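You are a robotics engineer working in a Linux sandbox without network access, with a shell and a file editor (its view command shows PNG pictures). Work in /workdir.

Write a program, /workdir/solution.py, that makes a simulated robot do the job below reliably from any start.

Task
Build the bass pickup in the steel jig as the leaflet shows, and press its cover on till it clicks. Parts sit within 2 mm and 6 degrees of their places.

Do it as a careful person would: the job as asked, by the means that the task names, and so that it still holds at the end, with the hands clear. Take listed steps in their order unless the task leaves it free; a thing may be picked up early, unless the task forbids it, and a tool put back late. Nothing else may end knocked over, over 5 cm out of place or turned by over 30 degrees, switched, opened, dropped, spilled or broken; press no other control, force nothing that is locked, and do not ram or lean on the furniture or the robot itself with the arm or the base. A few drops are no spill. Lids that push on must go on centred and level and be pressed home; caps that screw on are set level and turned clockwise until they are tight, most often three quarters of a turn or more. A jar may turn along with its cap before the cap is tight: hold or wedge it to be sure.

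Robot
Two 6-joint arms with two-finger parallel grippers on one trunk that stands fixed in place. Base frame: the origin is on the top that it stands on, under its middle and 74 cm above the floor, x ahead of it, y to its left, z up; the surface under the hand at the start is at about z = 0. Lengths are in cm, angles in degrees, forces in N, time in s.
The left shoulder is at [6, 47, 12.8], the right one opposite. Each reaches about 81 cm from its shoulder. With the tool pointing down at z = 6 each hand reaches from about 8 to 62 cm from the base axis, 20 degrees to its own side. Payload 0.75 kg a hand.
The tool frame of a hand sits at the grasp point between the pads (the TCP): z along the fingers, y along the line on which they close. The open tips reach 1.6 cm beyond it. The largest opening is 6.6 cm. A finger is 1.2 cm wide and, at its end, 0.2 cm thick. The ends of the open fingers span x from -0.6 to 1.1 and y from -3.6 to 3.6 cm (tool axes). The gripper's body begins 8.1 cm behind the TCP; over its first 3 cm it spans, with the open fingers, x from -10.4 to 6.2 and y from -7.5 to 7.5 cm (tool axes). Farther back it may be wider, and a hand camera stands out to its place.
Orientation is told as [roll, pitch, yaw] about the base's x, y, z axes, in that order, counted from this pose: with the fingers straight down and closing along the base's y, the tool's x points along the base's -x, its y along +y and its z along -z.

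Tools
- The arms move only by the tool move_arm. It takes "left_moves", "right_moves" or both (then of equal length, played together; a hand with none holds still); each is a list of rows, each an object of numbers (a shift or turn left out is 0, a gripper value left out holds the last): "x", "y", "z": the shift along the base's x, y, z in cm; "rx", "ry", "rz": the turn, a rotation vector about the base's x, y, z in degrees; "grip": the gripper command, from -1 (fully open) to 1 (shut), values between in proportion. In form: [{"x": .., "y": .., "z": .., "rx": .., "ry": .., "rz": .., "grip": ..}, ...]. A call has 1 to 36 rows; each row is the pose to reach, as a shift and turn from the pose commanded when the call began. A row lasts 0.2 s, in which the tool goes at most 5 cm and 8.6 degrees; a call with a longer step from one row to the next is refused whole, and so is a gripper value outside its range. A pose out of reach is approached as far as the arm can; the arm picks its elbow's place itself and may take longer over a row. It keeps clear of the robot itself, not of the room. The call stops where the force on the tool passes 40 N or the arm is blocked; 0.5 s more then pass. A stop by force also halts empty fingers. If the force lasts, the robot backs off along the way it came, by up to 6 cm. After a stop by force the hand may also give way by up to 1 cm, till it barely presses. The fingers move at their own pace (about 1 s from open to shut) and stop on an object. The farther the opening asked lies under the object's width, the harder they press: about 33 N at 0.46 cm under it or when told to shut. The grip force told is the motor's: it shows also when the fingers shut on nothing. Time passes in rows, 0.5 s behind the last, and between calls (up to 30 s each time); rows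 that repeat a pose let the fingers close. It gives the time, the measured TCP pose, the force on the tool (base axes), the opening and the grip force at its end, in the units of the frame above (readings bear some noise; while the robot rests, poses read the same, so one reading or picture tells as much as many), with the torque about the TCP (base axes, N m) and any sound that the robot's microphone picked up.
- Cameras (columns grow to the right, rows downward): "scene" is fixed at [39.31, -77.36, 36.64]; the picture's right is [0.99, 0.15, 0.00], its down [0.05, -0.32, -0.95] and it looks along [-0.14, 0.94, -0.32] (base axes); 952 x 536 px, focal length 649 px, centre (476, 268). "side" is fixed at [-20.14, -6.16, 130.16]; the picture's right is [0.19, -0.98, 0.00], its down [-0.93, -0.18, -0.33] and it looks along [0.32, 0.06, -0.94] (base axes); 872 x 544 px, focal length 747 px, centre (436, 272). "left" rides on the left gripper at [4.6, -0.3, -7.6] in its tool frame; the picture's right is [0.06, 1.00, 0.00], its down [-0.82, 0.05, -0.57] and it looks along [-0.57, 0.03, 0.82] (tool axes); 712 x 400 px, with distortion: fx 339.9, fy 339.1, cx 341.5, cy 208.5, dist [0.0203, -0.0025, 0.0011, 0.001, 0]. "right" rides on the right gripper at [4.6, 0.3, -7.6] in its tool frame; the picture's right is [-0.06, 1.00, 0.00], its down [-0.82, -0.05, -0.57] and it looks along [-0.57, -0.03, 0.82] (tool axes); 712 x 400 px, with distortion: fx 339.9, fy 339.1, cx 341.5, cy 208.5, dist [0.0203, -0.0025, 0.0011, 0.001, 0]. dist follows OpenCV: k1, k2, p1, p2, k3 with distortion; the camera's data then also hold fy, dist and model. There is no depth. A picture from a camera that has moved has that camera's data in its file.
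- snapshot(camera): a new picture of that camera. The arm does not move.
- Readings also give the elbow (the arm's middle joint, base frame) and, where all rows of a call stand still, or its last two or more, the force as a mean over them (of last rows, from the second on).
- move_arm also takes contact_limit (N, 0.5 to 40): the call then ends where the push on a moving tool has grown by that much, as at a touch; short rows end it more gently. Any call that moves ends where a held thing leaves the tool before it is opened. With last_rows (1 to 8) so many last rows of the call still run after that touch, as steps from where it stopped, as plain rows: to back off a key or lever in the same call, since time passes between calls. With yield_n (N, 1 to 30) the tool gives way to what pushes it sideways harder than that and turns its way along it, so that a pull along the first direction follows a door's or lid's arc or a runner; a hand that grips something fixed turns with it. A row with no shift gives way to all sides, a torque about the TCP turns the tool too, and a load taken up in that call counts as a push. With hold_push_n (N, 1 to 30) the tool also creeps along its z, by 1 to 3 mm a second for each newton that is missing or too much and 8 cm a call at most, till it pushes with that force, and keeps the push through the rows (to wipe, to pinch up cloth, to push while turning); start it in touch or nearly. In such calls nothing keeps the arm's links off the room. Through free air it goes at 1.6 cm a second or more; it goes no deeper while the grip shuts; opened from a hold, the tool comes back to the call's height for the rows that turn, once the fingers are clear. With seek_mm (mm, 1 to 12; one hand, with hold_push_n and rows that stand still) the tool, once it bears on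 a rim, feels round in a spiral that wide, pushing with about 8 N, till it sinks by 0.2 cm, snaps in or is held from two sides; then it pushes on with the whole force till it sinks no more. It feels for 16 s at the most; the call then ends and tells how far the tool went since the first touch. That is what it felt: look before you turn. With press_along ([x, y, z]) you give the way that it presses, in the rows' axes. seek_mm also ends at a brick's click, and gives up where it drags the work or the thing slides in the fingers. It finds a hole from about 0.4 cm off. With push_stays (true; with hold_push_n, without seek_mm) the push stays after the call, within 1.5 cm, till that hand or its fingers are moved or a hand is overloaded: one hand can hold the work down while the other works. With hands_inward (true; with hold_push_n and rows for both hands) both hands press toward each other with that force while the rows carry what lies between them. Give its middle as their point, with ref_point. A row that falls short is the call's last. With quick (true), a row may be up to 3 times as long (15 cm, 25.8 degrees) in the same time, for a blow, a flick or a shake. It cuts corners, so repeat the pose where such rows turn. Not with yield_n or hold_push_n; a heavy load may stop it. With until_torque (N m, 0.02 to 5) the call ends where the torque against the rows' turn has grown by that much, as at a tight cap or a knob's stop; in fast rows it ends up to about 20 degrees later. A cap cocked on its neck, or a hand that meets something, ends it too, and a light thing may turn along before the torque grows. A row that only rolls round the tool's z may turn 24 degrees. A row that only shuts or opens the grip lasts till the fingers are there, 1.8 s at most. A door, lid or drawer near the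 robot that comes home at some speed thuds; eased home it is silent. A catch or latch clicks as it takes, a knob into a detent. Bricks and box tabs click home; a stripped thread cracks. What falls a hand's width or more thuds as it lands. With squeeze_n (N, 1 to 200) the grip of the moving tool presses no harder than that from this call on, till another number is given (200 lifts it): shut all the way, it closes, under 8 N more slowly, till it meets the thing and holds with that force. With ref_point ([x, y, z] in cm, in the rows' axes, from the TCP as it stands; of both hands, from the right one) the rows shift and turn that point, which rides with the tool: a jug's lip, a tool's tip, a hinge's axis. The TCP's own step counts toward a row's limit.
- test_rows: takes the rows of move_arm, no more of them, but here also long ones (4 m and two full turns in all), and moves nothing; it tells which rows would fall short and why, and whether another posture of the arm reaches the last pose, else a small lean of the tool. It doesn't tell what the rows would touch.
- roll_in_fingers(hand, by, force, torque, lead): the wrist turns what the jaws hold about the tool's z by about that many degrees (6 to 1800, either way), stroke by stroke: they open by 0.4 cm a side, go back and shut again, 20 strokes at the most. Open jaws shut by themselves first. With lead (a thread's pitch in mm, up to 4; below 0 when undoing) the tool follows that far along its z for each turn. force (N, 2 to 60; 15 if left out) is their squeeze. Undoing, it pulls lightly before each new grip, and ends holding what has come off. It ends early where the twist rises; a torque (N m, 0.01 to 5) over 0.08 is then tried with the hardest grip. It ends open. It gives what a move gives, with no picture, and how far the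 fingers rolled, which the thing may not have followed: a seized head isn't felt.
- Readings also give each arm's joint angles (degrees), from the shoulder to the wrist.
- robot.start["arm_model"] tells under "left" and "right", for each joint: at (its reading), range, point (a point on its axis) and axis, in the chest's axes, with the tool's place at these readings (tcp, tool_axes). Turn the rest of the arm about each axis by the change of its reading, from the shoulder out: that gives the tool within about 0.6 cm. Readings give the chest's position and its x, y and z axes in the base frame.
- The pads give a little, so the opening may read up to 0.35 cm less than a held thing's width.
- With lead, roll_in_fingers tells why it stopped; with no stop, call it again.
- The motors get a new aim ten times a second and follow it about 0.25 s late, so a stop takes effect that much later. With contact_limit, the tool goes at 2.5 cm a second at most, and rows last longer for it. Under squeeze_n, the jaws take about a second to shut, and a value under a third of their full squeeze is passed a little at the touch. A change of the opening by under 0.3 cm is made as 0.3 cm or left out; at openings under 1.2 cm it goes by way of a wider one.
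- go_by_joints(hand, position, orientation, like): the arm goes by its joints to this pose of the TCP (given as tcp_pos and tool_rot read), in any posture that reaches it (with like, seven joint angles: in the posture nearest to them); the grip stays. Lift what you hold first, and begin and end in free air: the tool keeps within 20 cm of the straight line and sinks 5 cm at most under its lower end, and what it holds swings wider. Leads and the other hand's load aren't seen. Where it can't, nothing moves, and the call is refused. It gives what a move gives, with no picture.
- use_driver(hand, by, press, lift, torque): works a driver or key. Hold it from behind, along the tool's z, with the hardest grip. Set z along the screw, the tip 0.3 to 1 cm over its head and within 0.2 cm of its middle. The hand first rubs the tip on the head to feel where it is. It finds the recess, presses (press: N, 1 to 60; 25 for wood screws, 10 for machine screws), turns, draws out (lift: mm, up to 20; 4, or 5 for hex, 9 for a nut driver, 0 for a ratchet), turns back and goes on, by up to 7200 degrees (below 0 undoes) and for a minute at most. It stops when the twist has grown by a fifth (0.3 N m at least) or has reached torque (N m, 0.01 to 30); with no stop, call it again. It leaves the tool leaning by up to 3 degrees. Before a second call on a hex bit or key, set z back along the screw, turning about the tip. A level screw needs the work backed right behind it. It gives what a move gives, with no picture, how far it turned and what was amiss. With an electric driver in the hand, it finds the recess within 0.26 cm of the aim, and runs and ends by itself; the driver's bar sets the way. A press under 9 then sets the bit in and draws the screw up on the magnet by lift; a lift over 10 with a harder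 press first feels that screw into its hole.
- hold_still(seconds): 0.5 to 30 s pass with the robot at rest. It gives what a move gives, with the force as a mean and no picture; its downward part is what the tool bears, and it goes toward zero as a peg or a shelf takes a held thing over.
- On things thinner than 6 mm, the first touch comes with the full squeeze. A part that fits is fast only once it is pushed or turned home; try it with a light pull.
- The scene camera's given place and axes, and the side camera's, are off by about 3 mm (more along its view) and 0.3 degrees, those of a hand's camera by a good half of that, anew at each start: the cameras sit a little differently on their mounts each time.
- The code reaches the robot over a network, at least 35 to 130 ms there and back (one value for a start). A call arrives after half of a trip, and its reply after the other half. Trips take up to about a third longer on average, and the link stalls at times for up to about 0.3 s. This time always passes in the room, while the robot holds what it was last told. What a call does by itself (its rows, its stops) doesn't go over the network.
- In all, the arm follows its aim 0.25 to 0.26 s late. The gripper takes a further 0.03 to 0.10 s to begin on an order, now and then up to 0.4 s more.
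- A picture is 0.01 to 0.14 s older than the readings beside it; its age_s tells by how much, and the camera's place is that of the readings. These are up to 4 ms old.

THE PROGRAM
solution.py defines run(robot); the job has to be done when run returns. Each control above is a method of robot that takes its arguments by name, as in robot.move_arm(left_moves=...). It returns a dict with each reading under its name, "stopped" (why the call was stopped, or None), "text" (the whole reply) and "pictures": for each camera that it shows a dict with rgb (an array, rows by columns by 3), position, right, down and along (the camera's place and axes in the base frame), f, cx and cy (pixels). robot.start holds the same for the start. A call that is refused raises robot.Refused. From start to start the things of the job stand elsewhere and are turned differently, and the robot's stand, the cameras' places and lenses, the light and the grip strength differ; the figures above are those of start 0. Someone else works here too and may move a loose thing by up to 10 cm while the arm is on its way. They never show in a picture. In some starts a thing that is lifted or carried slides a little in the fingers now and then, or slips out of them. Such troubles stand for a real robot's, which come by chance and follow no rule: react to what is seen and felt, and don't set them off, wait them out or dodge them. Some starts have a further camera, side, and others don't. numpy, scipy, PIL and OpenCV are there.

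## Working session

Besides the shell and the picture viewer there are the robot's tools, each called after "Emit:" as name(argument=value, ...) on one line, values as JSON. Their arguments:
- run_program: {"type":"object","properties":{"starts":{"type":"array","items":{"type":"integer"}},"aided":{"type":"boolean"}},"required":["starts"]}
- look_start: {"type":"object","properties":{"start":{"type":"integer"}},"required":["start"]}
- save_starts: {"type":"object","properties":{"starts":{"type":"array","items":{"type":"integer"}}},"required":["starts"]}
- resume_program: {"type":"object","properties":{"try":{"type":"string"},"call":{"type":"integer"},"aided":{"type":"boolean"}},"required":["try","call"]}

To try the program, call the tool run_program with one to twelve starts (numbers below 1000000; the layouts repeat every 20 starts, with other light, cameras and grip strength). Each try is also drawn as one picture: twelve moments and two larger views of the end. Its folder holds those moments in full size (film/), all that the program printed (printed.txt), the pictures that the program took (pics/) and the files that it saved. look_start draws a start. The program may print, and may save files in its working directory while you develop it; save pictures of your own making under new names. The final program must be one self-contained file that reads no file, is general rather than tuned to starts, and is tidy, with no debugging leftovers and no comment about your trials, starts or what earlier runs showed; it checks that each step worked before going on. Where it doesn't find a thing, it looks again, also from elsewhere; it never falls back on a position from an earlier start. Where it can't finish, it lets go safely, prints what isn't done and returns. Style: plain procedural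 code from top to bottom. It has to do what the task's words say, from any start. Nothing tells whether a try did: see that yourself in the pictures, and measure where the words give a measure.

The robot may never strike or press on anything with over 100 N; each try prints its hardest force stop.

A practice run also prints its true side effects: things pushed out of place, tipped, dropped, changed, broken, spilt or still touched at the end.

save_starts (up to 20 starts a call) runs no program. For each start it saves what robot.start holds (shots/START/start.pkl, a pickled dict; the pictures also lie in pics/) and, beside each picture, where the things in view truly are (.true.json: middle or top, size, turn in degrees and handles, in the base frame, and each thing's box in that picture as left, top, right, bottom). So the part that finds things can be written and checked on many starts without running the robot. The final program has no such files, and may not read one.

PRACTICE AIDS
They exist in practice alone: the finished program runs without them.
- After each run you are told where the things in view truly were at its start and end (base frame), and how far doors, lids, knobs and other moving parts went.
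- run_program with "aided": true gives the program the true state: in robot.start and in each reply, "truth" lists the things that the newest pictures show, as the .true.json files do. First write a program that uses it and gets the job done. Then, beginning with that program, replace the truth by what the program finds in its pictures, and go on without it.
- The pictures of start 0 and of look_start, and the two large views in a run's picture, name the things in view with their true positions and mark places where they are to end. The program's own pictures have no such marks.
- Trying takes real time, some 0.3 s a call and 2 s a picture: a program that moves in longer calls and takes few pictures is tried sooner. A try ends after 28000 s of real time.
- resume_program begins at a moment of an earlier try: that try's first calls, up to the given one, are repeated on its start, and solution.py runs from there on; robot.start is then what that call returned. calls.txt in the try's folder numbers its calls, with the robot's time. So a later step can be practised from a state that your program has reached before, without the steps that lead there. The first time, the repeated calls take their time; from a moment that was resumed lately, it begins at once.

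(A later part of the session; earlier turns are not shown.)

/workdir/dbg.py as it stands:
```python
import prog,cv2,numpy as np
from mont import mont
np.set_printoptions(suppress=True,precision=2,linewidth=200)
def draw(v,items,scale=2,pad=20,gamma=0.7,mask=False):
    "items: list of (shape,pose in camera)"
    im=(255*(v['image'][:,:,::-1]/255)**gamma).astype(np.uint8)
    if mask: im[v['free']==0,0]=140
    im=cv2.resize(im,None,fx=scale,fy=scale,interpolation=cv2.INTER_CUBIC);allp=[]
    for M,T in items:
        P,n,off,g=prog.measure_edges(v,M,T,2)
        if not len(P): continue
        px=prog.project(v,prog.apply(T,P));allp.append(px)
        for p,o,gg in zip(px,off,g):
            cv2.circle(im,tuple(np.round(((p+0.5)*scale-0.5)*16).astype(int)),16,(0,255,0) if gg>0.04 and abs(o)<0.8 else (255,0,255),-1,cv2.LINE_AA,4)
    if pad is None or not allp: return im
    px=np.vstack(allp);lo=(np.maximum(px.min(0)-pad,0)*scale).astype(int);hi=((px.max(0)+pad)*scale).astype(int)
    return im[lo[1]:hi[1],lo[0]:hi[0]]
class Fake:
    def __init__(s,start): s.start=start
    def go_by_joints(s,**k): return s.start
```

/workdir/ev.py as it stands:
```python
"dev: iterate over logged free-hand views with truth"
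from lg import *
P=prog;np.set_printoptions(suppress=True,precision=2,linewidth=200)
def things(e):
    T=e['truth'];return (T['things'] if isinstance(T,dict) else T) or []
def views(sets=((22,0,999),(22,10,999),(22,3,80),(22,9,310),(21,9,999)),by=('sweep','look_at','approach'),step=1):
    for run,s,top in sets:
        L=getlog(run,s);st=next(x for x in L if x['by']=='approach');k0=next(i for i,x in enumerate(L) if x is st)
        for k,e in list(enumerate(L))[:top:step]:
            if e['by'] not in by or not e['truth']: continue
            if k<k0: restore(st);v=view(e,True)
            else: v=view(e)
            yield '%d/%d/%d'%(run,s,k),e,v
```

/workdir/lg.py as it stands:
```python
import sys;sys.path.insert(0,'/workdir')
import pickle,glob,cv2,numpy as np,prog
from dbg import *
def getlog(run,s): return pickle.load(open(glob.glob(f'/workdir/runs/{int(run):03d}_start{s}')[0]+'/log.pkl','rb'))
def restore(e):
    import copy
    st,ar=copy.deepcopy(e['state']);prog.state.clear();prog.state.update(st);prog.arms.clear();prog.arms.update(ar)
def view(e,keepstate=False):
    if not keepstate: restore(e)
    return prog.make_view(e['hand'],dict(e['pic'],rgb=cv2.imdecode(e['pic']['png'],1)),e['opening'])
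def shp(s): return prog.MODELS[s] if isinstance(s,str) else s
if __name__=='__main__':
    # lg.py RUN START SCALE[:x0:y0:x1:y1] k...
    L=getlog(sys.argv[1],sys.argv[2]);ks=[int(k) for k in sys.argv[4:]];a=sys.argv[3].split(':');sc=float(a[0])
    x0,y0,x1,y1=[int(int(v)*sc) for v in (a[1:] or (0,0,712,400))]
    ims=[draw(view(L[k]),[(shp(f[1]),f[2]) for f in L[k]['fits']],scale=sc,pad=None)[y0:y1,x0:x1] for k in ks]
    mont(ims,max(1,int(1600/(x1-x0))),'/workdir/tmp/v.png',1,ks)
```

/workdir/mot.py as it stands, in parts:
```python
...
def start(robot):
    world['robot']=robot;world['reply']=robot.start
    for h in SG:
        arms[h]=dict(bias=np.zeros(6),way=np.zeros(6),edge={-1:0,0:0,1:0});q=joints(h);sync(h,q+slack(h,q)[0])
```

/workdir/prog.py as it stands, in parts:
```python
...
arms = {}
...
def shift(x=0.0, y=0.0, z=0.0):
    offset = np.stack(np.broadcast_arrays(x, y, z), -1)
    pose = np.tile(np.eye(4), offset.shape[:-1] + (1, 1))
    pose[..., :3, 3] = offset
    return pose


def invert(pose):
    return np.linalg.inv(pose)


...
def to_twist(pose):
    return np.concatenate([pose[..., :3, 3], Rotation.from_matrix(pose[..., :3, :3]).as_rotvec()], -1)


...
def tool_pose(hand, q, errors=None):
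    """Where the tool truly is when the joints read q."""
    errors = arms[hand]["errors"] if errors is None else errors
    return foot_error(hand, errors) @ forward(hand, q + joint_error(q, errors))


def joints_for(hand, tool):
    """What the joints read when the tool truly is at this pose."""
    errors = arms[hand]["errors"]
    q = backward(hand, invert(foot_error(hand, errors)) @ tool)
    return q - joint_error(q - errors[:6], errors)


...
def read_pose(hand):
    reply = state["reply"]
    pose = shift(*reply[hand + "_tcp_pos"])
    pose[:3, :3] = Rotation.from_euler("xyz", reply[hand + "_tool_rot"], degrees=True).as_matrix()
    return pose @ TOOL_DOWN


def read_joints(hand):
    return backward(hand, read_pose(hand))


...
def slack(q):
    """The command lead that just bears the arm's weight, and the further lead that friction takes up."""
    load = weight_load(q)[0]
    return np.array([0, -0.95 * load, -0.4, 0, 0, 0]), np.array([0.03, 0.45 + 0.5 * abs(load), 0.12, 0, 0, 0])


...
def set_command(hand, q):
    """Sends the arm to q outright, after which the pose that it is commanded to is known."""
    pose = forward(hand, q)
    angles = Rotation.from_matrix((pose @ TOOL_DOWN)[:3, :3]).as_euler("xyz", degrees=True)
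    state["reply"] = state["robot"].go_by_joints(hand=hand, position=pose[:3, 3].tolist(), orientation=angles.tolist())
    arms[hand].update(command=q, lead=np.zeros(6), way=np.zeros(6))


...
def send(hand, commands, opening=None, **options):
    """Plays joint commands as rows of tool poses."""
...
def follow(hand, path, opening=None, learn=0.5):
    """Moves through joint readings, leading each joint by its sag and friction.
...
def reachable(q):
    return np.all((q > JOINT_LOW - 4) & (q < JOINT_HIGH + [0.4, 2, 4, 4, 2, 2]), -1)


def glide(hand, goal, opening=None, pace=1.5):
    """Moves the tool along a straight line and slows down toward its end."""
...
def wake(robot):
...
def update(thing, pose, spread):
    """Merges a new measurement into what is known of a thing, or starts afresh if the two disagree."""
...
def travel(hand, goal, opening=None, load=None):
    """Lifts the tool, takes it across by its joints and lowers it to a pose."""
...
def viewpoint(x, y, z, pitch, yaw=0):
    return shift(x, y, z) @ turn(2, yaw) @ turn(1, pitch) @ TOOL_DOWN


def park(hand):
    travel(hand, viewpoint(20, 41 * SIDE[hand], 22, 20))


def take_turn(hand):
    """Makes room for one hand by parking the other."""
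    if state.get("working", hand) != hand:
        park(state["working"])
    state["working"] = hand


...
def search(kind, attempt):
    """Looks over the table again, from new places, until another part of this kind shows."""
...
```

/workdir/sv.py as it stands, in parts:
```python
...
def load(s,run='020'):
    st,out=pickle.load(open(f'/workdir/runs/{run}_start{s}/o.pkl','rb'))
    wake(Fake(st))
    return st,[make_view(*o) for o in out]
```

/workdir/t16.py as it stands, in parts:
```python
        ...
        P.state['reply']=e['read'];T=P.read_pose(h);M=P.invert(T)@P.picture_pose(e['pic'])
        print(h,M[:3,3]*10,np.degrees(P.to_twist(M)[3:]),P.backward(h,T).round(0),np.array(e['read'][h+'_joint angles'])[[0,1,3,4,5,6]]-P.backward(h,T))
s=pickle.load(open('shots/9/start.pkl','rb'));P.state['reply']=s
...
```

```bash
cd /workdir; sed -i 's/,(21,9,999)//' ev.py; export OMP_NUM_THREADS=1 OPENBLAS_NUM_THREADS=1; time python3 t20.py
```

```text
0 212
   z [11.48 11.88 12.07 16.45 25.77 28.09 29.96 30.56 32.27]
   w0 [0.07 0.12 0.14 0.18 0.2  0.23 0.25 0.25 0.26]
   w1 [0.14 0.17 0.18 0.2  0.22 0.24 0.26 0.26 0.27]
   ratio [1.   1.01 1.01 1.03 1.06 1.12 1.38 1.68 3.34]
   sh [0.59 0.92 0.92 1.   1.   1.   1.   1.   1.  ]
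   cnt [ 8.   17.22 22.65 24.   24.   24.   24.   24.   24.  ]
   sh2 [0.47 0.5  0.54 0.63 0.69 0.75 0.83 0.86 0.92]
   cnt2 [19.   24.   31.65 36.   36.   36.   36.   36.   36.  ]
   shine [1.   1.01 1.01 1.02 1.03 1.04 1.22 1.32 1.47]
1 86
   z [ 9.85 10.68 11.2  15.13 22.18 25.54 28.66 32.4  40.8 ]
   w0 [0.09 0.11 0.12 0.13 0.15 0.17 0.19 0.21 0.23]
   w1 [0.15 0.22 0.25 0.38 0.43 0.44 0.46 0.47 0.53]
   ratio [1.14 1.36 1.93 2.42 2.74 3.03 3.35 3.63 3.69]
   sh [0.33 0.44 0.46 0.55 0.6  0.68 0.82 0.89 1.  ]
   cnt [11.   16.   23.25 24.   24.   24.   24.   24.   24.  ]
   sh2 [0.52 0.54 0.58 0.72 0.78 0.84 0.95 0.97 1.  ]
   cnt2 [13.  18.8 21.  36.  36.  36.  36.  36.  36. ]
   shine [1.29 1.34 1.36 1.47 1.53 1.61 1.72 1.78 1.86]
-1 79
   z [ 8.66  9.28  9.81 11.93 20.28 25.69 32.28 32.94 34.45]
   w0 [0.05 0.07 0.08 0.13 0.19 0.28 0.36 0.45 0.67]
   w1 [0.14 0.16 0.19 0.3  0.45 0.66 1.22 2.44 2.9 ]
   ratio [ 1.03  1.12  1.25  1.62  2.05  3.3   5.59 31.08 54.75]
   sh [0.35 0.38 0.45 0.54 0.62 0.71 0.88 1.   1.  ]
   cnt [ 3.    6.68  8.9  19.   24.   24.   24.   24.   24.  ]
   sh2 [0.32 0.38 0.43 0.63 0.71 0.82 1.   1.   1.  ]
   cnt2 [ 9.   9.   9.9 17.5 36.  36.  36.  36.  36. ]
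   shine [1.   1.   1.   1.03 1.04 1.06 1.11 1.14 1.26]
real	1m5.660s
user	1m3.978s
sys	0m1.085s
```

```bash
cd /workdir; awk '$1>=588 && $1<=660' runs/022_start10/log.txt | cut -c1-150 | head -40; python3 lg.py 22 10 3:260:90:450:260 110 111 112 113 114 115
```

```text
 588 #349 v109  picked right w 0.78 pinch [-0.02  0.    1.34] axis [-0.28 -0.   -0.96] q [35. 38. 72. 11. 83. 33.]
 595 #352 v110    held mm [ 0.1 -0.1  0.1] deg [-0.  -0.1 -0. ] sh 0.91/22 pinch [-0.03  0.01  1.33] w 0.78
 595 #352 v110   aim side 2.66 h 2.13 work [-0.2  0.9 -0.4] sh 0.79/243 | est-true [-0.1 -0.1  0.1] tilt 0/1 F [1.0, 1.6, -0.5]
 595 #352 v110    lift 0.12
 602 #356 v110    settle mm [0.2 0.3 0.3] [ 0.2 -0.2  0.2]
 602 #357 v111   aim side 0.07 h 1.42 work [0.2 0.4 0.4] sh 0.79/200 | est-true [-0.2 -0.1  0.1] tilt 0/1 F [3.8, 5.9, 1.8]
 608 #362 v111    settle mm [-0.4  1.3 -0.5] [ 0.4 -0.   0.1]
 608 #363 v112   aim side 0.09 h 1.57 work [0.2 0.4 0.3] sh 0.78/203 | est-true [-0.1 -0.1  0.1] tilt 0/1 F [-5.6, -7.1, -2.0]
 609 #364 v112    settle mm [-0.2  0.3  1.1] [0.1 0.1 0.1]
 609 #365 v113   aim side 0.04 h 1.39 work [-0.1  0.4  0.2] sh 0.77/201 | est-true [-0.2 -0.1  0.1] tilt 0/0 F [-4.5, -5.6, -2.1]
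 612 #367 v114   aim side 0.23 h 1.21 work [0.4 0.3 0.6] sh 0.84/193 | est-true [-0.1 -0.1  0.1] tilt 1/3 F [4.7, 8.1, 5.9]
 617 #370 v115    held mm [1.  0.  0.2] deg [-0.1 -3.4 -0. ] sh 0.95/21 pinch [-0.06  0.01  1.32] w 0.81
 617 #370 v115   aim side 2.52 h 2.81 work [-0.1  0.7 -0.3] sh 0.91/244 | est-true [-0.1 -0.2  0.1] tilt 3/4 F [-4.8, -6.4, 0.3]
 617 #370 v115    lift 0.16
 626 #376 v115    settle mm [ 0.2 -1.2  0.8] [-0.3  0.1 -0. ]
 626 #377 v116   aim side 0.13 h 1.32 work [0.3 0.3 0.8] sh 0.88/197 | est-true [-0.1 -0.1  0.1] tilt 0/0 F [2.6, 2.8, 0.9]
 632 #382 v116    settle mm [1.3 1.7 0.4] [ 0.4 -0.2 -0.2]
 632 #383 v117   aim side 0.16 h 1.47 work [0.3 0.3 0.9] sh 0.87/204 | est-true [-0.1 -0.1  0.2] tilt 0/1 F [-2.0, -3.8, -1.6]
 636 #386 v117    settle mm [-0.3 -0.1 -0.4] [ 0.   0.1 -0.1]
 636 #387 v118   aim side 0.05 h 1.59 work [0.2 0.2 1. ] sh 0.83/203 | est-true [-0.1 -0.   0. ] tilt 0/1 F [-1.2, -1.3, -1.7]
 639 #389 v119   aim side 0.19 h 1.13 work [0.3 0.3 0.7] sh 0.84/195 | est-true [-0.1  0.   0.1] tilt 0/7 F [-5.0, -8.0, -1.3]
 644 #392 v120    held mm [ 6.4 -0.1  1.3] deg [ -0.  -21.4  -0. ] sh 0.87/23 pinch [-0.22  0.02  1.36] w 0.81
 644 #392 v120   aim side 2.52 h 2.55 work [0.2 0.8 0.1] sh 0.89/245 | est-true [-0.1 -0.4  0.1] tilt 21/8 F [-8.4, -9.2, -4.0]
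 644 #392 v120    lift 0.28
 648 #394 v120    settle mm [-0.   0.4  1.1] [ 0.3 -0.1  0.1]
 648 #395 v121   aim side 0.12 h 1.29 work [ 0.7 -0.5  1.6] sh 0.78/252 | est-true [-0.  -0.3  0.1] tilt 0/14 F [-3.4, -3.2, 0.0]
 655 #400 v121    settle mm [-1.  -0.2 -0.3] [ 0.1 -0.2 -0.1]
 655 #401 v122   aim side 0.11 h 1.58 work [ 0.6 -0.7  1.5] sh 0.71/256 | est-true [-0.  -0.3  0.1] tilt 0/14 F [3.3, 3.0, 1.2]
```

View /workdir/tmp/v.png

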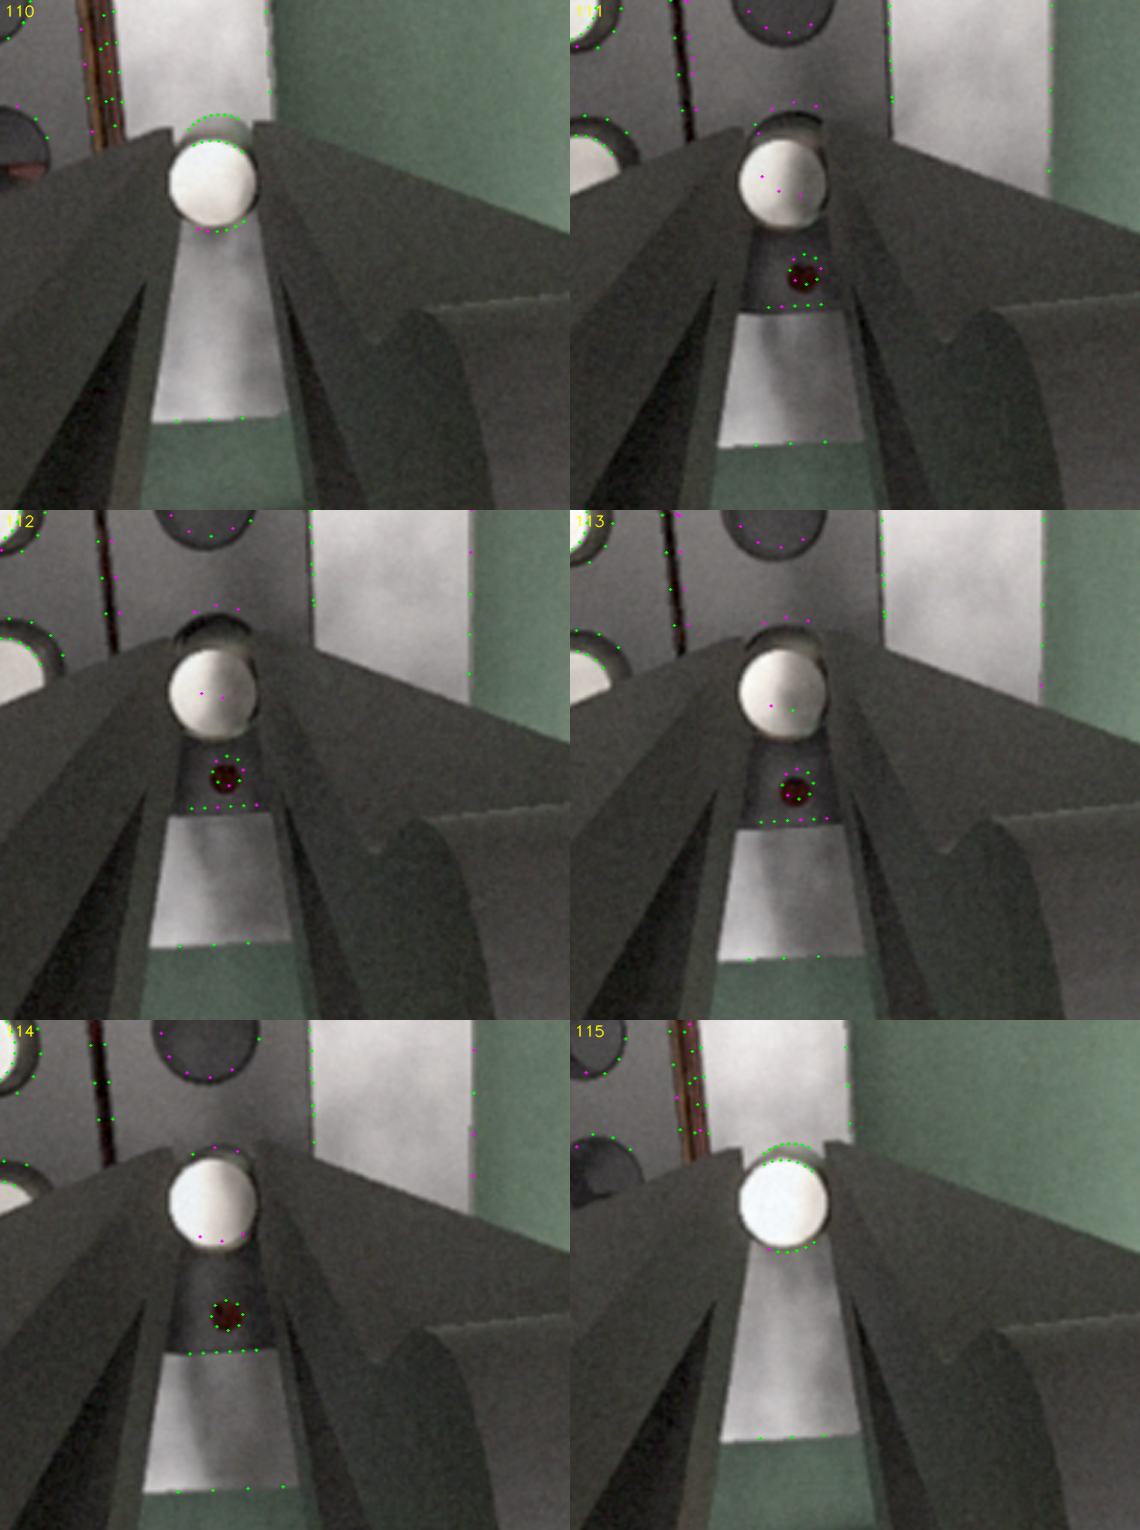

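```bash
cd /workdir; cat > t21.py <<'E'
import re,sys,numpy as np,glob
np.set_printoptions(suppress=True,precision=2,linewidth=200)
for f in sorted(glob.glob('runs/%s_start*/log.txt'%sys.argv[1])):
    L=open(f).read().split('\n');rows=[];drift=[]
    for i,l in enumerate(L):
        if 'settle mm' in l and 'aim' in L[i+1]+L[min(i+2,len(L)-1)]:
            c=int(re.search(r'#(\d+)',l)[1])-int(re.search(r'#(\d+)',L[i-1])[1])
            m=[float(x) for x in re.search(r'mm \[(.*?)\]',l)[1].split()];rows.append((c,np.hypot(*m[:2]),abs(m[2])))
    R=np.array(rows);R=R[R[:,0]>0]
    print(f,len(R),'calls',np.bincount(R[:,0].astype(int)),'xy',np.percentile(R[:,1],[50,75,90,97]),'z',np.percentile(R[:,2],[50,75,90,97]))
E
python3 t21.py 022; cat mot.py | head -5; ls t1[0-4].py
```

```text
runs/022_start0/log.txt 64 calls [ 0  4  7  9  9  8 27] xy [0.44 2.13 6.21 7.29] z [0.5  0.8  1.27 2.01]
runs/022_start10/log.txt 46 calls [0 6 9 9 6 8 8] xy [0.41 0.49 1.03 1.31] z [0.4  0.78 1.1  1.33]
runs/022_start3/log.txt 281 calls [  0   1   1   1   2   3 273] xy [1.   1.2  1.46 1.84] z [4.3 4.5 4.7 5.1]
runs/022_start9/log.txt 199 calls [ 0 22 37 38 21 51 30] xy [0.4  0.54 1.23 3.18] z [0.5 0.9 1.1 1.3]
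import numpy as np
from scipy.spatial.transform import Rotation
from kin import *
arms={}
world={}
t10.py
t11.py
t12.py
t13.py
t14.py
```

```bash
cd /workdir; cat > exp1.py <<'E'
import numpy as np,prog as P,time,pickle
from prog import *
PT=np.array([0.36,0,2.9,1])
def lateral(h,goal):
    "miss of the point once the shoulder has been turned to the goal's height"
    q=read_joints(h);p=tool_pose(h,q)@PT;d=(tool_pose(h,q+[0,.1,0,0,0,0])@PT-p)/.1;g=goal@PT
    k=(g[2]-p[2])/d[2];return (g-p-k*d)[:2],p[2]-g[2],k
def creep(h,goal,joints,gain,shake,ow):
    q=read_joints(h);m,_,k=lateral(h,goal);qs=q+[0,k,0,0,0,0];tool=tool_pose(h,qs)
    def gap(tools): return np.concatenate([((tools-tool)@PT)[...,:3],to_twist(tools@invert(tool))[...,3:]],-1)
    W=np.array([1,1,1,ow,ow,4]);J=(gap(tool_pose(h,qs+.01*np.eye(6)))/.01*W).T;cols=[1]+joints
    step=np.zeros(6);step[cols]=np.linalg.lstsq(J[:,cols],gap(goal)*W,rcond=None)[0]*gain;step[1]=0
    arm=arms[h]
    if shake==1:
        sag=slack(q);kept=arm['command']-q-sag[0]-arm['way']*sag[1];arm['lead']=np.clip(kept*[1,0,1,1,1,1],-.8,.8)
        follow(h,[q+step],learn=0)
    else:
        way=np.where(abs(step)>0.02,np.sign(step),arm['way']);way[1]=arm['way'][1]
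        c=arm['command']+step+(way-arm['way'])*slack(q)[1];arm['way']=way
        s=np.array([0,.3,0,0,0,0])
        send(h,[c,c] if shake==0 else [c-s,c+s,c] if shake==2 else [c-s,c,c])
def body(robot):
    wake(robot);S=state;S['jig']=np.array([25,-2,90.]);out=[]
    rng=np.random.default_rng(int(robot.start['left_tcp_pos'][0]*100))
    for h,x,y,yaw,pitch in (('right',34,6,-90,12),('right',21,0,90,8),('left',25,-2,90,0),('left',32,8,90,0)):
        if 'working' not in S: park('left');S['working']='right'
        take_turn(h);base=viewpoint(x,y,8,pitch,yaw)
        if not reachable(joints_for(h,base)): base=viewpoint(x,y,8,pitch,-yaw)
        travel(h,shift(z=1.2)@base)
        for i in range(10):
            goal=shift(*rng.normal(0,0.1,3))@base;var=i%5
            glide(h,shift(*rng.normal(0,.3,2),1.3)@goal);glide(h,shift(z=.25)@goal,pace=.6)
            ms=[lateral(h,goal)]
            for t in range(4):
                creep(h,goal,*[([0,2,3,4,5],.7,1,2),([3,4,5],.8,1,.3),([0,2,3,4,5],.7,2,2),([3,4,5],.8,2,.3),([0,4,5],.8,2,.3)][var]);ms.append(lateral(h,goal))
            q=read_joints(h);k=lateral(h,shift(z=-.35)@goal)[2];dv=i//5
            sag,fr=slack(q);c=arms[h]['command'].copy();c[1]=q[1]+sag[1]+fr[1]+arms[h]['shoulder lead'][1]
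            if dv==0: send(h,[c+[0,k*f,0,0,0,0] for f in (0,.33,.66,1,1)])
            else:
                rest=c.copy();rest[1]=q[1]+k+sag[1];s=np.array([0,.4,0,0,0,0])
                send(h,[c+[0,k*f,0,0,0,0] for f in (0,.33,.66,1,1)]+[rest-s,rest+s,rest])
            ms.append(lateral(h,goal));out.append((h,x,var,dv,ms,read_joints(h)-q-[0,k,0,0,0,0]))
    pickle.dump(out,open('out.pkl','wb'))
E
```

```text
(no output)
```

Emit:
run_program(starts=[9,10,0,5])

```text
start 9: the program ran to its end; ended at 463 s after 293 calls; force stops 0; side effects: none; picture: runs/024_start9/film.png
truly, at the start (base frame, cm): base plate middle [32.2, 25.3, 1.8], turned -4.0 degrees; ferrite bar middle [17.2, 18.5, 2.0], turned -90.0 degrees; wound coil middle [21.3, 28.0, 1.1], turned 0.0 degrees; ferrite bar middle [21.8, 18.5, 2.0], turned -90.0 degrees; wound coil middle [18.2, 11.0, 1.6], turned 25.0 degrees; pole piece middle [28.0, -12.9, 0.9], turned 77.0 degrees; pole piece middle [11.3, -20.7, 0.9], turned -59.0 degrees; pole piece middle [10.6, -25.1, 0.9], turned -22.0 degrees; pole piece middle [20.0, -35.1, 0.9], turned 32.0 degrees; pole piece middle [40.3, -14.2, 0.9], turned -160.0 degrees; pole piece middle [29.5, -29.7, 1.8], turned 11.0 degrees; pole piece middle [25.6, -30.2, 1.8], turned -87.0 degrees; pole piece middle [38.6, -28.5, 1.8], turned 141.0 degrees; pickup cover middle [29.9, -20.4, 2.1], turned -70.0 degrees; pole board middle [27.0, -22.5, 0.7], turned -90.0 degrees; leaflet middle [52.5, -2.0, 13.3], turned -90.0 degrees
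truly, at the end (base frame, cm): base plate middle [32.2, 25.3, 1.8], turned -4.0 degrees; ferrite bar middle [17.2, 18.5, 2.0], turned -90.0 degrees; wound coil middle [21.3, 28.0, 1.1], turned 0.0 degrees; ferrite bar middle [21.8, 18.5, 2.0], turned -90.0 degrees; wound coil middle [18.2, 11.0, 1.6], turned 25.0 degrees; pole piece middle [28.0, -12.9, 0.9], turned 77.0 degrees; pole piece middle [11.3, -20.7, 0.9], turned -59.0 degrees; pole piece middle [10.6, -25.1, 0.9], turned -22.0 degrees; pole piece middle [20.0, -35.1, 0.9], turned 32.0 degrees; pole piece middle [40.3, -14.2, 0.9], turned -160.0 degrees; pole piece middle [29.5, -29.7, 1.8], turned 11.0 degrees; pole piece middle [25.6, -30.2, 1.8], turned -87.0 degrees; pole piece middle [38.6, -28.5, 1.8], turned 141.0 degrees; pickup cover middle [29.9, -20.4, 2.1], turned -70.0 degrees; coil board middle [27.0, 18.5, 0.8], turned -90.0 degrees; steel pickup jig middle [25.0, -2.0, 1.0], turned -90.0 degrees

start 10: the program ran to its end; ended at 472 s after 293 calls; force stops 0; side effects: none; picture: runs/024_start10/film.png
truly, at the start (base frame, cm): base plate middle [47.7, 26.9, 1.8], turned -91.0 degrees; ferrite bar middle [27.6, 27.3, 2.0], turned -91.0 degrees; wound coil middle [26.9, 37.4, 1.3], turned 63.0 degrees; ferrite bar middle [32.2, 27.2, 2.0], turned -91.0 degrees; wound coil middle [37.6, 22.1, 1.6], turned 74.0 degrees; pole piece middle [25.2, -2.7, 0.5], turned 6.0 degrees; pole piece middle [18.4, -25.2, 0.9], turned 6.0 degrees; pole piece middle [25.5, -26.6, 0.9], turned -155.0 degrees; pole piece middle [21.9, -23.1, 0.9], turned -47.0 degrees; pole piece middle [35.5, -21.1, 0.5], turned 0.0 degrees; pole piece middle [37.5, -17.1, 1.8], turned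 -67.0 degrees; pole piece middle [49.5, -15.6, 1.8], turned -11.0 degrees; pole piece middle [41.5, -17.0, 1.8], turned 40.0 degrees; pickup cover middle [42.0, -7.0, 2.1], turned -141.0 degrees; pole board middle [37.8, -10.9, 0.7], turned -84.0 degrees; steel pickup jig middle [35.0, 8.0, 1.0], turned -90.0 degrees
truly, at the end (base frame, cm): base plate middle [47.7, 26.9, 1.8], turned -91.0 degrees; ferrite bar middle [27.6, 27.3, 2.0], turned -91.0 degrees; wound coil middle [26.9, 37.4, 1.3], turned 63.0 degrees; ferrite bar middle [32.2, 27.2, 2.0], turned -91.0 degrees; wound coil middle [37.6, 22.1, 1.6], turned 74.0 degrees; pole piece middle [25.2, -2.7, 0.5], turned 6.0 degrees; pole piece middle [18.4, -25.2, 0.9], turned 6.0 degrees; pole piece middle [25.5, -26.6, 0.9], turned -155.0 degrees; pole piece middle [21.9, -23.1, 0.9], turned -47.0 degrees; pole piece middle [35.5, -21.1, 0.5], turned 0.0 degrees; pole piece middle [37.5, -17.1, 1.8], turned -67.0 degrees; pole piece middle [49.5, -15.6, 1.8], turned -11.0 degrees; pole piece middle [41.5, -17.0, 1.8], turned 40.0 degrees; pickup cover middle [42.0, -7.0, 2.1], turned -141.0 degrees; steel pickup jig middle [35.0, 8.0, 1.0], turned -90.0 degrees; coil board middle [37.4, 27.2, 0.8], turned -91.0 degrees

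start 0: the program ran to its end; ended at 494 s after 293 calls; force stops 0; side effects: none; picture: runs/024_start0/film.png
truly, at the start (base frame, cm): base plate middle [40.8, 23.5, 1.8], turned -90.0 degrees; ferrite bar middle [22.2, 23.5, 2.0], turned -90.0 degrees; wound coil middle [37.5, 13.8, 1.2], turned 6.0 degrees; ferrite bar middle [26.8, 23.5, 2.0], turned -90.0 degrees; wound coil middle [22.9, 32.6, 1.5], turned -70.0 degrees; pole piece middle [40.9, -21.9, 1.8], turned 163.0 degrees; pole piece middle [17.4, -20.8, 0.9], turned 127.0 degrees; pole piece middle [16.8, -24.7, 0.9], turned 5.0 degrees; pole piece middle [18.6, -32.4, 0.9], turned 89.0 degrees; pole piece middle [42.5, -15.5, 1.8], turned -98.0 degrees; pole piece middle [35.4, -20.3, 1.8], turned 56.0 degrees; pole piece middle [34.4, -25.7, 1.8], turned -50.0 degrees; pole piece middle [34.0, -13.7, 1.8], turned -93.0 degrees; pickup cover middle [42.7, -8.5, 2.0], turned -91.0 degrees; pole board middle [32.8, -17.5, 0.7], turned -90.0 degrees; steel pickup jig middle [30.0, 3.0, 1.0], turned -90.0 degrees
truly, at the end (base frame, cm): base plate middle [40.8, 23.5, 1.8], turned -90.0 degrees; ferrite bar middle [22.2, 23.5, 2.0], turned -90.0 degrees; wound coil middle [37.5, 13.8, 1.2], turned 6.0 degrees; ferrite bar middle [26.8, 23.5, 2.0], turned -90.0 degrees; wound coil middle [22.9, 32.6, 1.5], turned -70.0 degrees; pole piece middle [40.9, -21.9, 1.8], turned 163.0 degrees; pole piece middle [17.4, -20.8, 0.9], turned 127.0 degrees; pole piece middle [16.8, -24.7, 0.9], turned 5.0 degrees; pole piece middle [18.6, -32.4, 0.9], turned 89.0 degrees; pole piece middle [42.5, -15.5, 1.8], turned -98.0 degrees; pole piece middle [35.4, -20.3, 1.8], turned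 56.0 degrees; pole piece middle [34.4, -25.7, 1.8], turned -50.0 degrees; pole piece middle [34.0, -13.7, 1.8], turned -93.0 degrees; pickup cover middle [42.7, -8.5, 2.0], turned -91.0 degrees; steel pickup jig middle [30.0, 3.0, 1.0], turned -90.0 degrees; coil board middle [32.0, 23.5, 0.8], turned -90.0 degrees

start 5: the program ran to its end; ended at 474 s after 293 calls; force stops 0; side effects: none; picture: runs/024_start5/film.png
truly, at the start (base frame, cm): base plate middle [43.4, 25.0, 1.8], turned 34.0 degrees; ferrite bar middle [22.2, 18.5, 2.0], turned -90.0 degrees; wound coil middle [26.3, 11.1, 1.6], turned 150.0 degrees; ferrite bar middle [26.8, 18.5, 2.0], turned -90.0 degrees; wound coil middle [38.1, 13.3, 1.6], turned 95.0 degrees; pole piece middle [25.8, -31.7, 0.9], turned -94.0 degrees; pole piece middle [24.3, -29.0, 1.8], turned 68.0 degrees; pole piece middle [16.2, -30.3, 0.9], turned -176.0 degrees; pole piece middle [23.6, -35.3, 0.9], turned -5.0 degrees; pole piece middle [26.3, -13.0, 0.9], turned -123.0 degrees; pole piece middle [32.8, -17.7, 1.8], turned 81.0 degrees; pole piece middle [33.5, -14.8, 1.8], turned 43.0 degrees; pole piece middle [31.4, -21.7, 1.8], turned -137.0 degrees; pickup cover middle [41.0, -27.8, 2.1], turned 0.0 degrees; steel pickup jig middle [30.0, -2.0, 1.0], turned -90.0 degrees; coil board middle [32.0, 18.5, 0.8], turned -90.0 degrees
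truly, at the end (base frame, cm): base plate middle [43.4, 25.0, 1.8], turned 34.0 degrees; ferrite bar middle [22.2, 18.5, 2.0], turned -90.0 degrees; wound coil middle [26.3, 11.1, 1.6], turned 150.0 degrees; ferrite bar middle [26.8, 18.5, 2.0], turned -90.0 degrees; wound coil middle [38.1, 13.3, 1.6], turned 95.0 degrees; pole piece middle [25.8, -31.7, 0.9], turned -94.0 degrees; pole piece middle [24.3, -29.0, 1.8], turned 68.0 degrees; pole piece middle [16.2, -30.3, 0.9], turned -176.0 degrees; pole piece middle [23.6, -35.3, 0.9], turned -5.0 degrees; pole piece middle [26.3, -13.0, 0.9], turned -123.0 degrees; pole piece middle [32.8, -17.7, 1.8], turned 81.0 degrees; pole piece middle [33.5, -14.8, 1.8], turned 43.0 degrees; pole piece middle [31.4, -21.7, 1.8], turned -137.0 degrees; pickup cover middle [41.0, -27.8, 2.1], turned 0.0 degrees; steel pickup jig middle [30.0, -2.0, 1.0], turned -90.0 degrees; coil board middle [32.0, 18.5, 0.8], turned -90.0 degrees
```

```bash
cd /workdir; cat > t22.py <<'E'
import pickle,glob,numpy as np,sys
np.set_printoptions(suppress=True,precision=2,linewidth=200)
O=[(f,)+o for f in sorted(glob.glob('runs/%s_start*/out.pkl'%sys.argv[1])) for o in pickle.load(open(f,'rb'))]
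rms=lambda a:np.sqrt(np.mean(np.square(a),0))
for var in sorted({o[3] for o in O}):
    M=np.array([[np.hypot(*m[0])*10 for m in o[5][:5]] for o in O if o[3]==var]);Z=np.array([[m[1]*10 for m in o[5][:5]] for o in O if o[3]==var])
    print(var,'rms',rms(M),'median',np.median(M,0),'P<.4',(M<.4).mean(0),'z',Z.mean(0),Z.std(0))
for dv in sorted({o[4] for o in O}):
    D=np.array([(o[5][5][0]-o[5][4][0])*10 for o in O if o[4]==dv]);Z=np.array([o[5][5][1]*10 for o in O if o[4]==dv]);Q=np.array([o[6] for o in O if o[4]==dv])
    print('descent',dv,'drift',np.percentile(np.hypot(*D.T),[50,75,90,100]),'z',Z.mean(),Z.std(),'q',Q.mean(0),Q.std(0))
for f in sorted({o[0] for o in O}):
  for key in sorted({o[1:3] for o in O}):
    M=np.array([[np.hypot(*m[0])*10 for m in o[5]] for o in O if o[0]==f and o[1:3]==key]);print(f[5:17],key,rms(M))
E
python3 t22.py 024
```

```text
0 rms [1.15 0.74 0.71 0.81 0.73] median [0.9  0.62 0.48 0.61 0.67] P<.4 [0.09 0.34 0.34 0.31 0.19] z [2.53 1.4  0.74 0.57 0.07] [2.28 2.53 2.36 2.16 2.82]
1 rms [1.25 0.82 0.76 0.78 0.79] median [1.08 0.56 0.48 0.57 0.71] P<.4 [0.16 0.28 0.41 0.31 0.25] z [1.91 1.82 1.83 1.63 1.37] [2.6  2.29 2.34 2.64 2.64]
2 rms [1.09 0.76 0.68 0.74 0.76] median [0.97 0.75 0.58 0.72 0.68] P<.4 [0.09 0.19 0.25 0.19 0.19] z [2.32 1.12 1.17 1.14 0.77] [2.2  2.14 2.2  1.96 1.93]
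3 rms [1.03 0.86 0.71 0.92 0.8 ] median [0.9  0.67 0.59 0.79 0.58] P<.4 [0.09 0.31 0.25 0.19 0.31] z [2.89 2.55 2.55 2.7  2.49] [1.99 2.17 2.11 1.69 1.44]
4 rms [0.91 0.69 0.69 0.78 0.72] median [0.75 0.53 0.58 0.66 0.5 ] P<.4 [0.12 0.31 0.34 0.31 0.34] z [3.07 2.86 2.73 2.69 2.53] [1.42 1.34 1.34 1.39 1.55]
descent 0 drift [0.57 0.92 1.3  2.08] z -4.119015946260114 2.0350981311170115 q [-0.    0.02  0.08  0.03 -0.08 -0.01] [0.03 0.19 0.22 0.1  0.28 0.1 ]
descent 1 drift [0.73 1.06 1.26 2.23] z -2.890483611993811 1.849461167938369 q [ 0.   -0.07 -0.   -0.01  0.02  0.  ] [0.04 0.17 0.28 0.1  0.22 0.11]
024_start0/o ('left', 25) [1.18 0.73 0.56 0.66 0.72 0.82]
024_start0/o ('left', 32) [0.9  0.64 0.58 0.78 0.62 0.76]
024_start0/o ('right', 21) [0.79 0.49 0.65 0.66 0.62 0.47]
024_start0/o ('right', 34) [0.94 0.81 0.59 0.84 0.85 0.69]
024_start10/ ('left', 25) [0.96 0.91 0.79 0.91 0.73 0.73]
024_start10/ ('left', 32) [0.82 0.81 0.44 0.87 0.61 0.74]
024_start10/ ('right', 21) [1.21 0.92 0.71 0.88 0.94 0.72]
024_start10/ ('right', 34) [1.61 1.03 0.79 0.75 1.   0.7 ]
024_start5/o ('left', 25) [1.1  0.71 0.62 0.93 0.82 0.83]
024_start5/o ('left', 32) [1.26 0.88 0.84 0.94 0.85 0.69]
024_start5/o ('right', 21) [1.27 0.72 0.82 0.5  0.61 0.98]
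024_start5/o ('right', 34) [1.26 0.77 0.83 0.83 0.65 0.87]
024_start9/o ('left', 25) [1.13 0.93 0.83 0.88 0.65 0.79]
024_start9/o ('left', 32) [1.17 0.63 0.91 0.82 0.66 0.76]
024_start9/o ('right', 21) [0.61 0.61 0.62 0.66 0.68 0.75]
024_start9/o ('right', 34) [0.86 0.64 0.6  0.9  0.98 1.12]
```

```bash
cd /workdir; python3 - <<'E'
import pickle,glob,numpy as np
O=[o for f in sorted(glob.glob('runs/024_start*/out.pkl')) for o in pickle.load(open(f,'rb'))]
for dv in (0,1):
    A=np.array([o[4][4][0] for o in O if o[3]==dv]).ravel();B=np.array([o[4][5][0] for o in O if o[3]==dv]).ravel();print(np.corrcoef(A,B)[0,1],np.polyfit(A,B,1))
    Q=np.array([o[5] for o in O if o[3]==dv]);print(np.corrcoef(Q.T).round(2))
E
cat > exp1.py <<'E'
import numpy as np,prog as P,time,pickle
from prog import *
def body(robot):
    wake(robot);S=state;S['jig']=np.array([25,-2,90.]);np.set_printoptions(suppress=True,precision=2,linewidth=200)
    h='right';park('left');S['working']=h;base=viewpoint(30,3,8,8,-90);travel(h,base)
    q0=joints_for(h,base);c0=q0+slack(q0)[0];f=open('o.txt','w')
    def rep(tag,n,fn):
        R=[];t=S['reply']['time'];J=[]
        for i in range(n):
            fn(i);R.append(np.r_[(read_pose(h)-base)[:3,3]*10,read_joints(h)-q0]);J.append(np.array(S['reply'][h+'_joint angles'])[[0,1,3,4,5,6]]-q0)
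        R=np.array(R);print(tag,'dt %.1f'%((S['reply']['time']-t)/n),'mean',R.mean(0),'sd',R.std(0),np.std(J,0),file=f)
        return R
    up=joints_for(h,shift(z=.8)@base)-q0
    rep('hold',6,lambda i:S.update(reply=robot.hold_still(seconds=.5)))
    rep('same row',8,lambda i:send(h,[c0,c0]))
    rep('rows updown',10,lambda i:send(h,[c0+up*k for k in (1,2,2,1.5,1,.6,.3,.1,0,0)]))
    rep('rows updown slow',8,lambda i:send(h,[c0+up*k for k in (1,2,2,1.5,1,*np.linspace(.8,0,12),0,0)]))
    rep('rows updown fast',10,lambda i:send(h,[c0+up*k for k in (2,2,2,0,0)]))
    rep('gbj updown',10,lambda i:(set_command(h,c0+2*up),set_command(h,c0)))
    rep('gbj same',8,lambda i:set_command(h,c0))
    R=rep('gbj ramp waist',12,lambda i:set_command(h,c0+[.06*i,0,0,0,0,0]));print(R[:,3],file=f)
    R=rep('gbj ramp pitch',12,lambda i:set_command(h,c0+[.66,0,0,0,.1*i,0]));print(R[:,7],R[:,5],file=f)
    R=rep('row ramp pitch',12,lambda i:send(h,[c0+[.66,0,0,0,1.1+.1*i,0]]*2));print(R[:,7],R[:,5],file=f)
    f.close()
E
```

```text
0.43597304831494915 [0.46065691 0.00741156]
[[ 1.    0.12 -0.03 -0.34  0.06  0.34]
 [ 0.12  1.   -0.13 -0.11  0.18 -0.12]
 [-0.03 -0.13  1.    0.19 -0.79 -0.01]
 [-0.34 -0.11  0.19  1.   -0.24 -0.39]
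 [ 0.06  0.18 -0.79 -0.24  1.   -0.02]
 [ 0.34 -0.12 -0.01 -0.39 -0.02  1.  ]]
0.2924459614315713 [ 0.2953562  -0.00314451]
[[ 1.    0.07 -0.02 -0.22  0.    0.48]
 [ 0.07  1.   -0.28 -0.16  0.21  0.05]
 [-0.02 -0.28  1.    0.02 -0.62 -0.14]
 [-0.22 -0.16  0.02  1.    0.07 -0.2 ]
 [ 0.    0.21 -0.62  0.07  1.    0.21]
 [ 0.48  0.05 -0.14 -0.2   0.21  1.  ]]
```

Emit:
run_program(starts=[0])

```text
start 0: the program ran to its end; ended at 164 s after 111 calls; force stops 0; side effects: none; picture: runs/025_start0/film.png
truly, at the start (base frame, cm): base plate middle [40.8, 23.5, 1.8], turned -90.0 degrees; ferrite bar middle [22.2, 23.5, 2.0], turned -90.0 degrees; wound coil middle [37.5, 13.8, 1.2], turned 6.0 degrees; ferrite bar middle [26.8, 23.5, 2.0], turned -90.0 degrees; wound coil middle [22.9, 32.6, 1.5], turned -70.0 degrees; pole piece middle [40.9, -21.9, 1.8], turned 163.0 degrees; pole piece middle [17.4, -20.8, 0.9], turned 127.0 degrees; pole piece middle [16.8, -24.7, 0.9], turned 5.0 degrees; pole piece middle [18.6, -32.4, 0.9], turned 89.0 degrees; pole piece middle [42.5, -15.5, 1.8], turned -98.0 degrees; pole piece middle [35.4, -20.3, 1.8], turned 56.0 degrees; pole piece middle [34.4, -25.7, 1.8], turned -50.0 degrees; pole piece middle [34.0, -13.7, 1.8], turned -93.0 degrees; pickup cover middle [42.7, -8.5, 2.0], turned -91.0 degrees; pole board middle [32.8, -17.5, 0.7], turned -90.0 degrees; steel pickup jig middle [30.0, 3.0, 1.0], turned -90.0 degrees
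truly, at the end (base frame, cm): base plate middle [40.8, 23.5, 1.8], turned -90.0 degrees; ferrite bar middle [22.2, 23.5, 2.0], turned -90.0 degrees; wound coil middle [37.5, 13.8, 1.2], turned 6.0 degrees; ferrite bar middle [26.8, 23.5, 2.0], turned -90.0 degrees; wound coil middle [22.9, 32.6, 1.5], turned -70.0 degrees; pole piece middle [40.9, -21.9, 1.8], turned 163.0 degrees; pole piece middle [17.4, -20.8, 0.9], turned 127.0 degrees; pole piece middle [16.8, -24.7, 0.9], turned 5.0 degrees; pole piece middle [18.6, -32.4, 0.9], turned 89.0 degrees; pole piece middle [42.5, -15.5, 1.8], turned -98.0 degrees; pole piece middle [35.4, -20.3, 1.8], turned 56.0 degrees; pole piece middle [34.4, -25.7, 1.8], turned -50.0 degrees; pole piece middle [34.0, -13.7, 1.8], turned -93.0 degrees; pickup cover middle [42.7, -8.5, 2.0], turned -91.0 degrees; steel pickup jig middle [30.0, 3.0, 1.0], turned -90.0 degrees; pole board middle [32.8, -17.5, 0.7], turned -90.0 degrees
```

```bash
cd /workdir; cat runs/025_start0/o.txt
```

```text
hold dt 1.2 mean [ 0.35 -0.13  2.68 -0.   -0.31  0.04 -0.1   0.    0.06] sd [0.05 0.26 0.07 0.01 0.04 0.08 0.02 0.04 0.04] [0.05 0.   0.05 0.   0.05 0.  ]
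same row dt 1.0 mean [ 0.86  0.47  2.87 -0.03 -0.32  0.06 -0.08 -0.23  0.01] sd [0.05 0.04 0.04 0.   0.01 0.03 0.   0.02 0.  ] [0.   0.03 0.06 0.   0.05 0.  ]
rows updown dt 2.7 mean [ 0.98  1.07  5.11 -0.02 -0.25 -0.51 -0.06  0.28  0.06] sd [0.14 0.22 0.64 0.01 0.02 0.12 0.03 0.12 0.03] [0.   0.   0.11 0.   0.1  0.04]
rows updown slow dt 4.5 mean [ 0.79  1.36  5.04  0.   -0.18 -0.61 -0.05  0.34  0.14] sd [0.09 0.12 0.25 0.02 0.01 0.05 0.04 0.05 0.05] [0.   0.   0.03 0.03 0.05 0.  ]
rows updown fast dt 1.7 mean [ 1.07  1.46  5.36 -0.02 -0.18 -0.68 -0.04  0.36  0.12] sd [0.11 0.3  0.58 0.02 0.03 0.11 0.02 0.07 0.05] [0.   0.   0.12 0.   0.07 0.  ]
gbj updown dt 1.8 mean [ 0.99  1.41  6.05 -0.02 -0.21 -0.76 -0.02  0.49  0.05] sd [0.18 0.21 0.5  0.02 0.04 0.12 0.03 0.09 0.03] [0.   0.   0.08 0.   0.06 0.  ]
gbj same dt 0.8 mean [ 0.8   1.1   4.99 -0.02 -0.22 -0.54 -0.03  0.33  0.04] sd [0.28 0.24 0.53 0.02 0.03 0.12 0.03 0.06 0.03] [0.   0.   0.08 0.   0.   0.  ]
gbj ramp waist dt 0.8 mean [-0.98  1.44  3.6   0.17 -0.22 -0.28 -0.04  0.14  0.02] sd [1.38 0.72 0.37 0.16 0.03 0.03 0.01 0.05 0.09] [0.17 0.05 0.05 0.   0.06 0.1 ]
[-0.   -0.01 -0.    0.    0.11  0.12  0.16  0.21  0.29  0.35  0.37  0.48]
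gbj ramp pitch dt 0.9 mean [-4.64  1.57  1.83  0.51 -0.11 -0.17 -0.03  0.4  -0.05] sd [1.06 1.4  0.95 0.05 0.04 0.2  0.06 0.31 0.09] [0.06 0.   0.17 0.04 0.3  0.06]
[0.09 0.31 0.3  0.24 0.19 0.24 0.2  0.16 0.24 0.91 0.92 0.96] [-0.27 -0.49 -0.47 -0.38 -0.3  -0.13 -0.09 -0.02 -0.06  0.07  0.08  0.02]
row ramp pitch dt 1.1 mean [-7.43 -1.59  0.58  0.65 -0.11 -0.02 -0.12  1.38  0.09] sd [0.62 0.94 0.29 0.02 0.03 0.08 0.03 0.27 0.02] [0.   0.   0.05 0.   0.25 0.  ]
[1.   0.99 1.25 1.24 1.2  1.34 1.46 1.43 1.38 1.57 1.71 1.95] [-0.06 -0.04 -0.09 -0.07  0.   -0.13 -0.11 -0.03  0.04  0.16  0.04  0.05]
```

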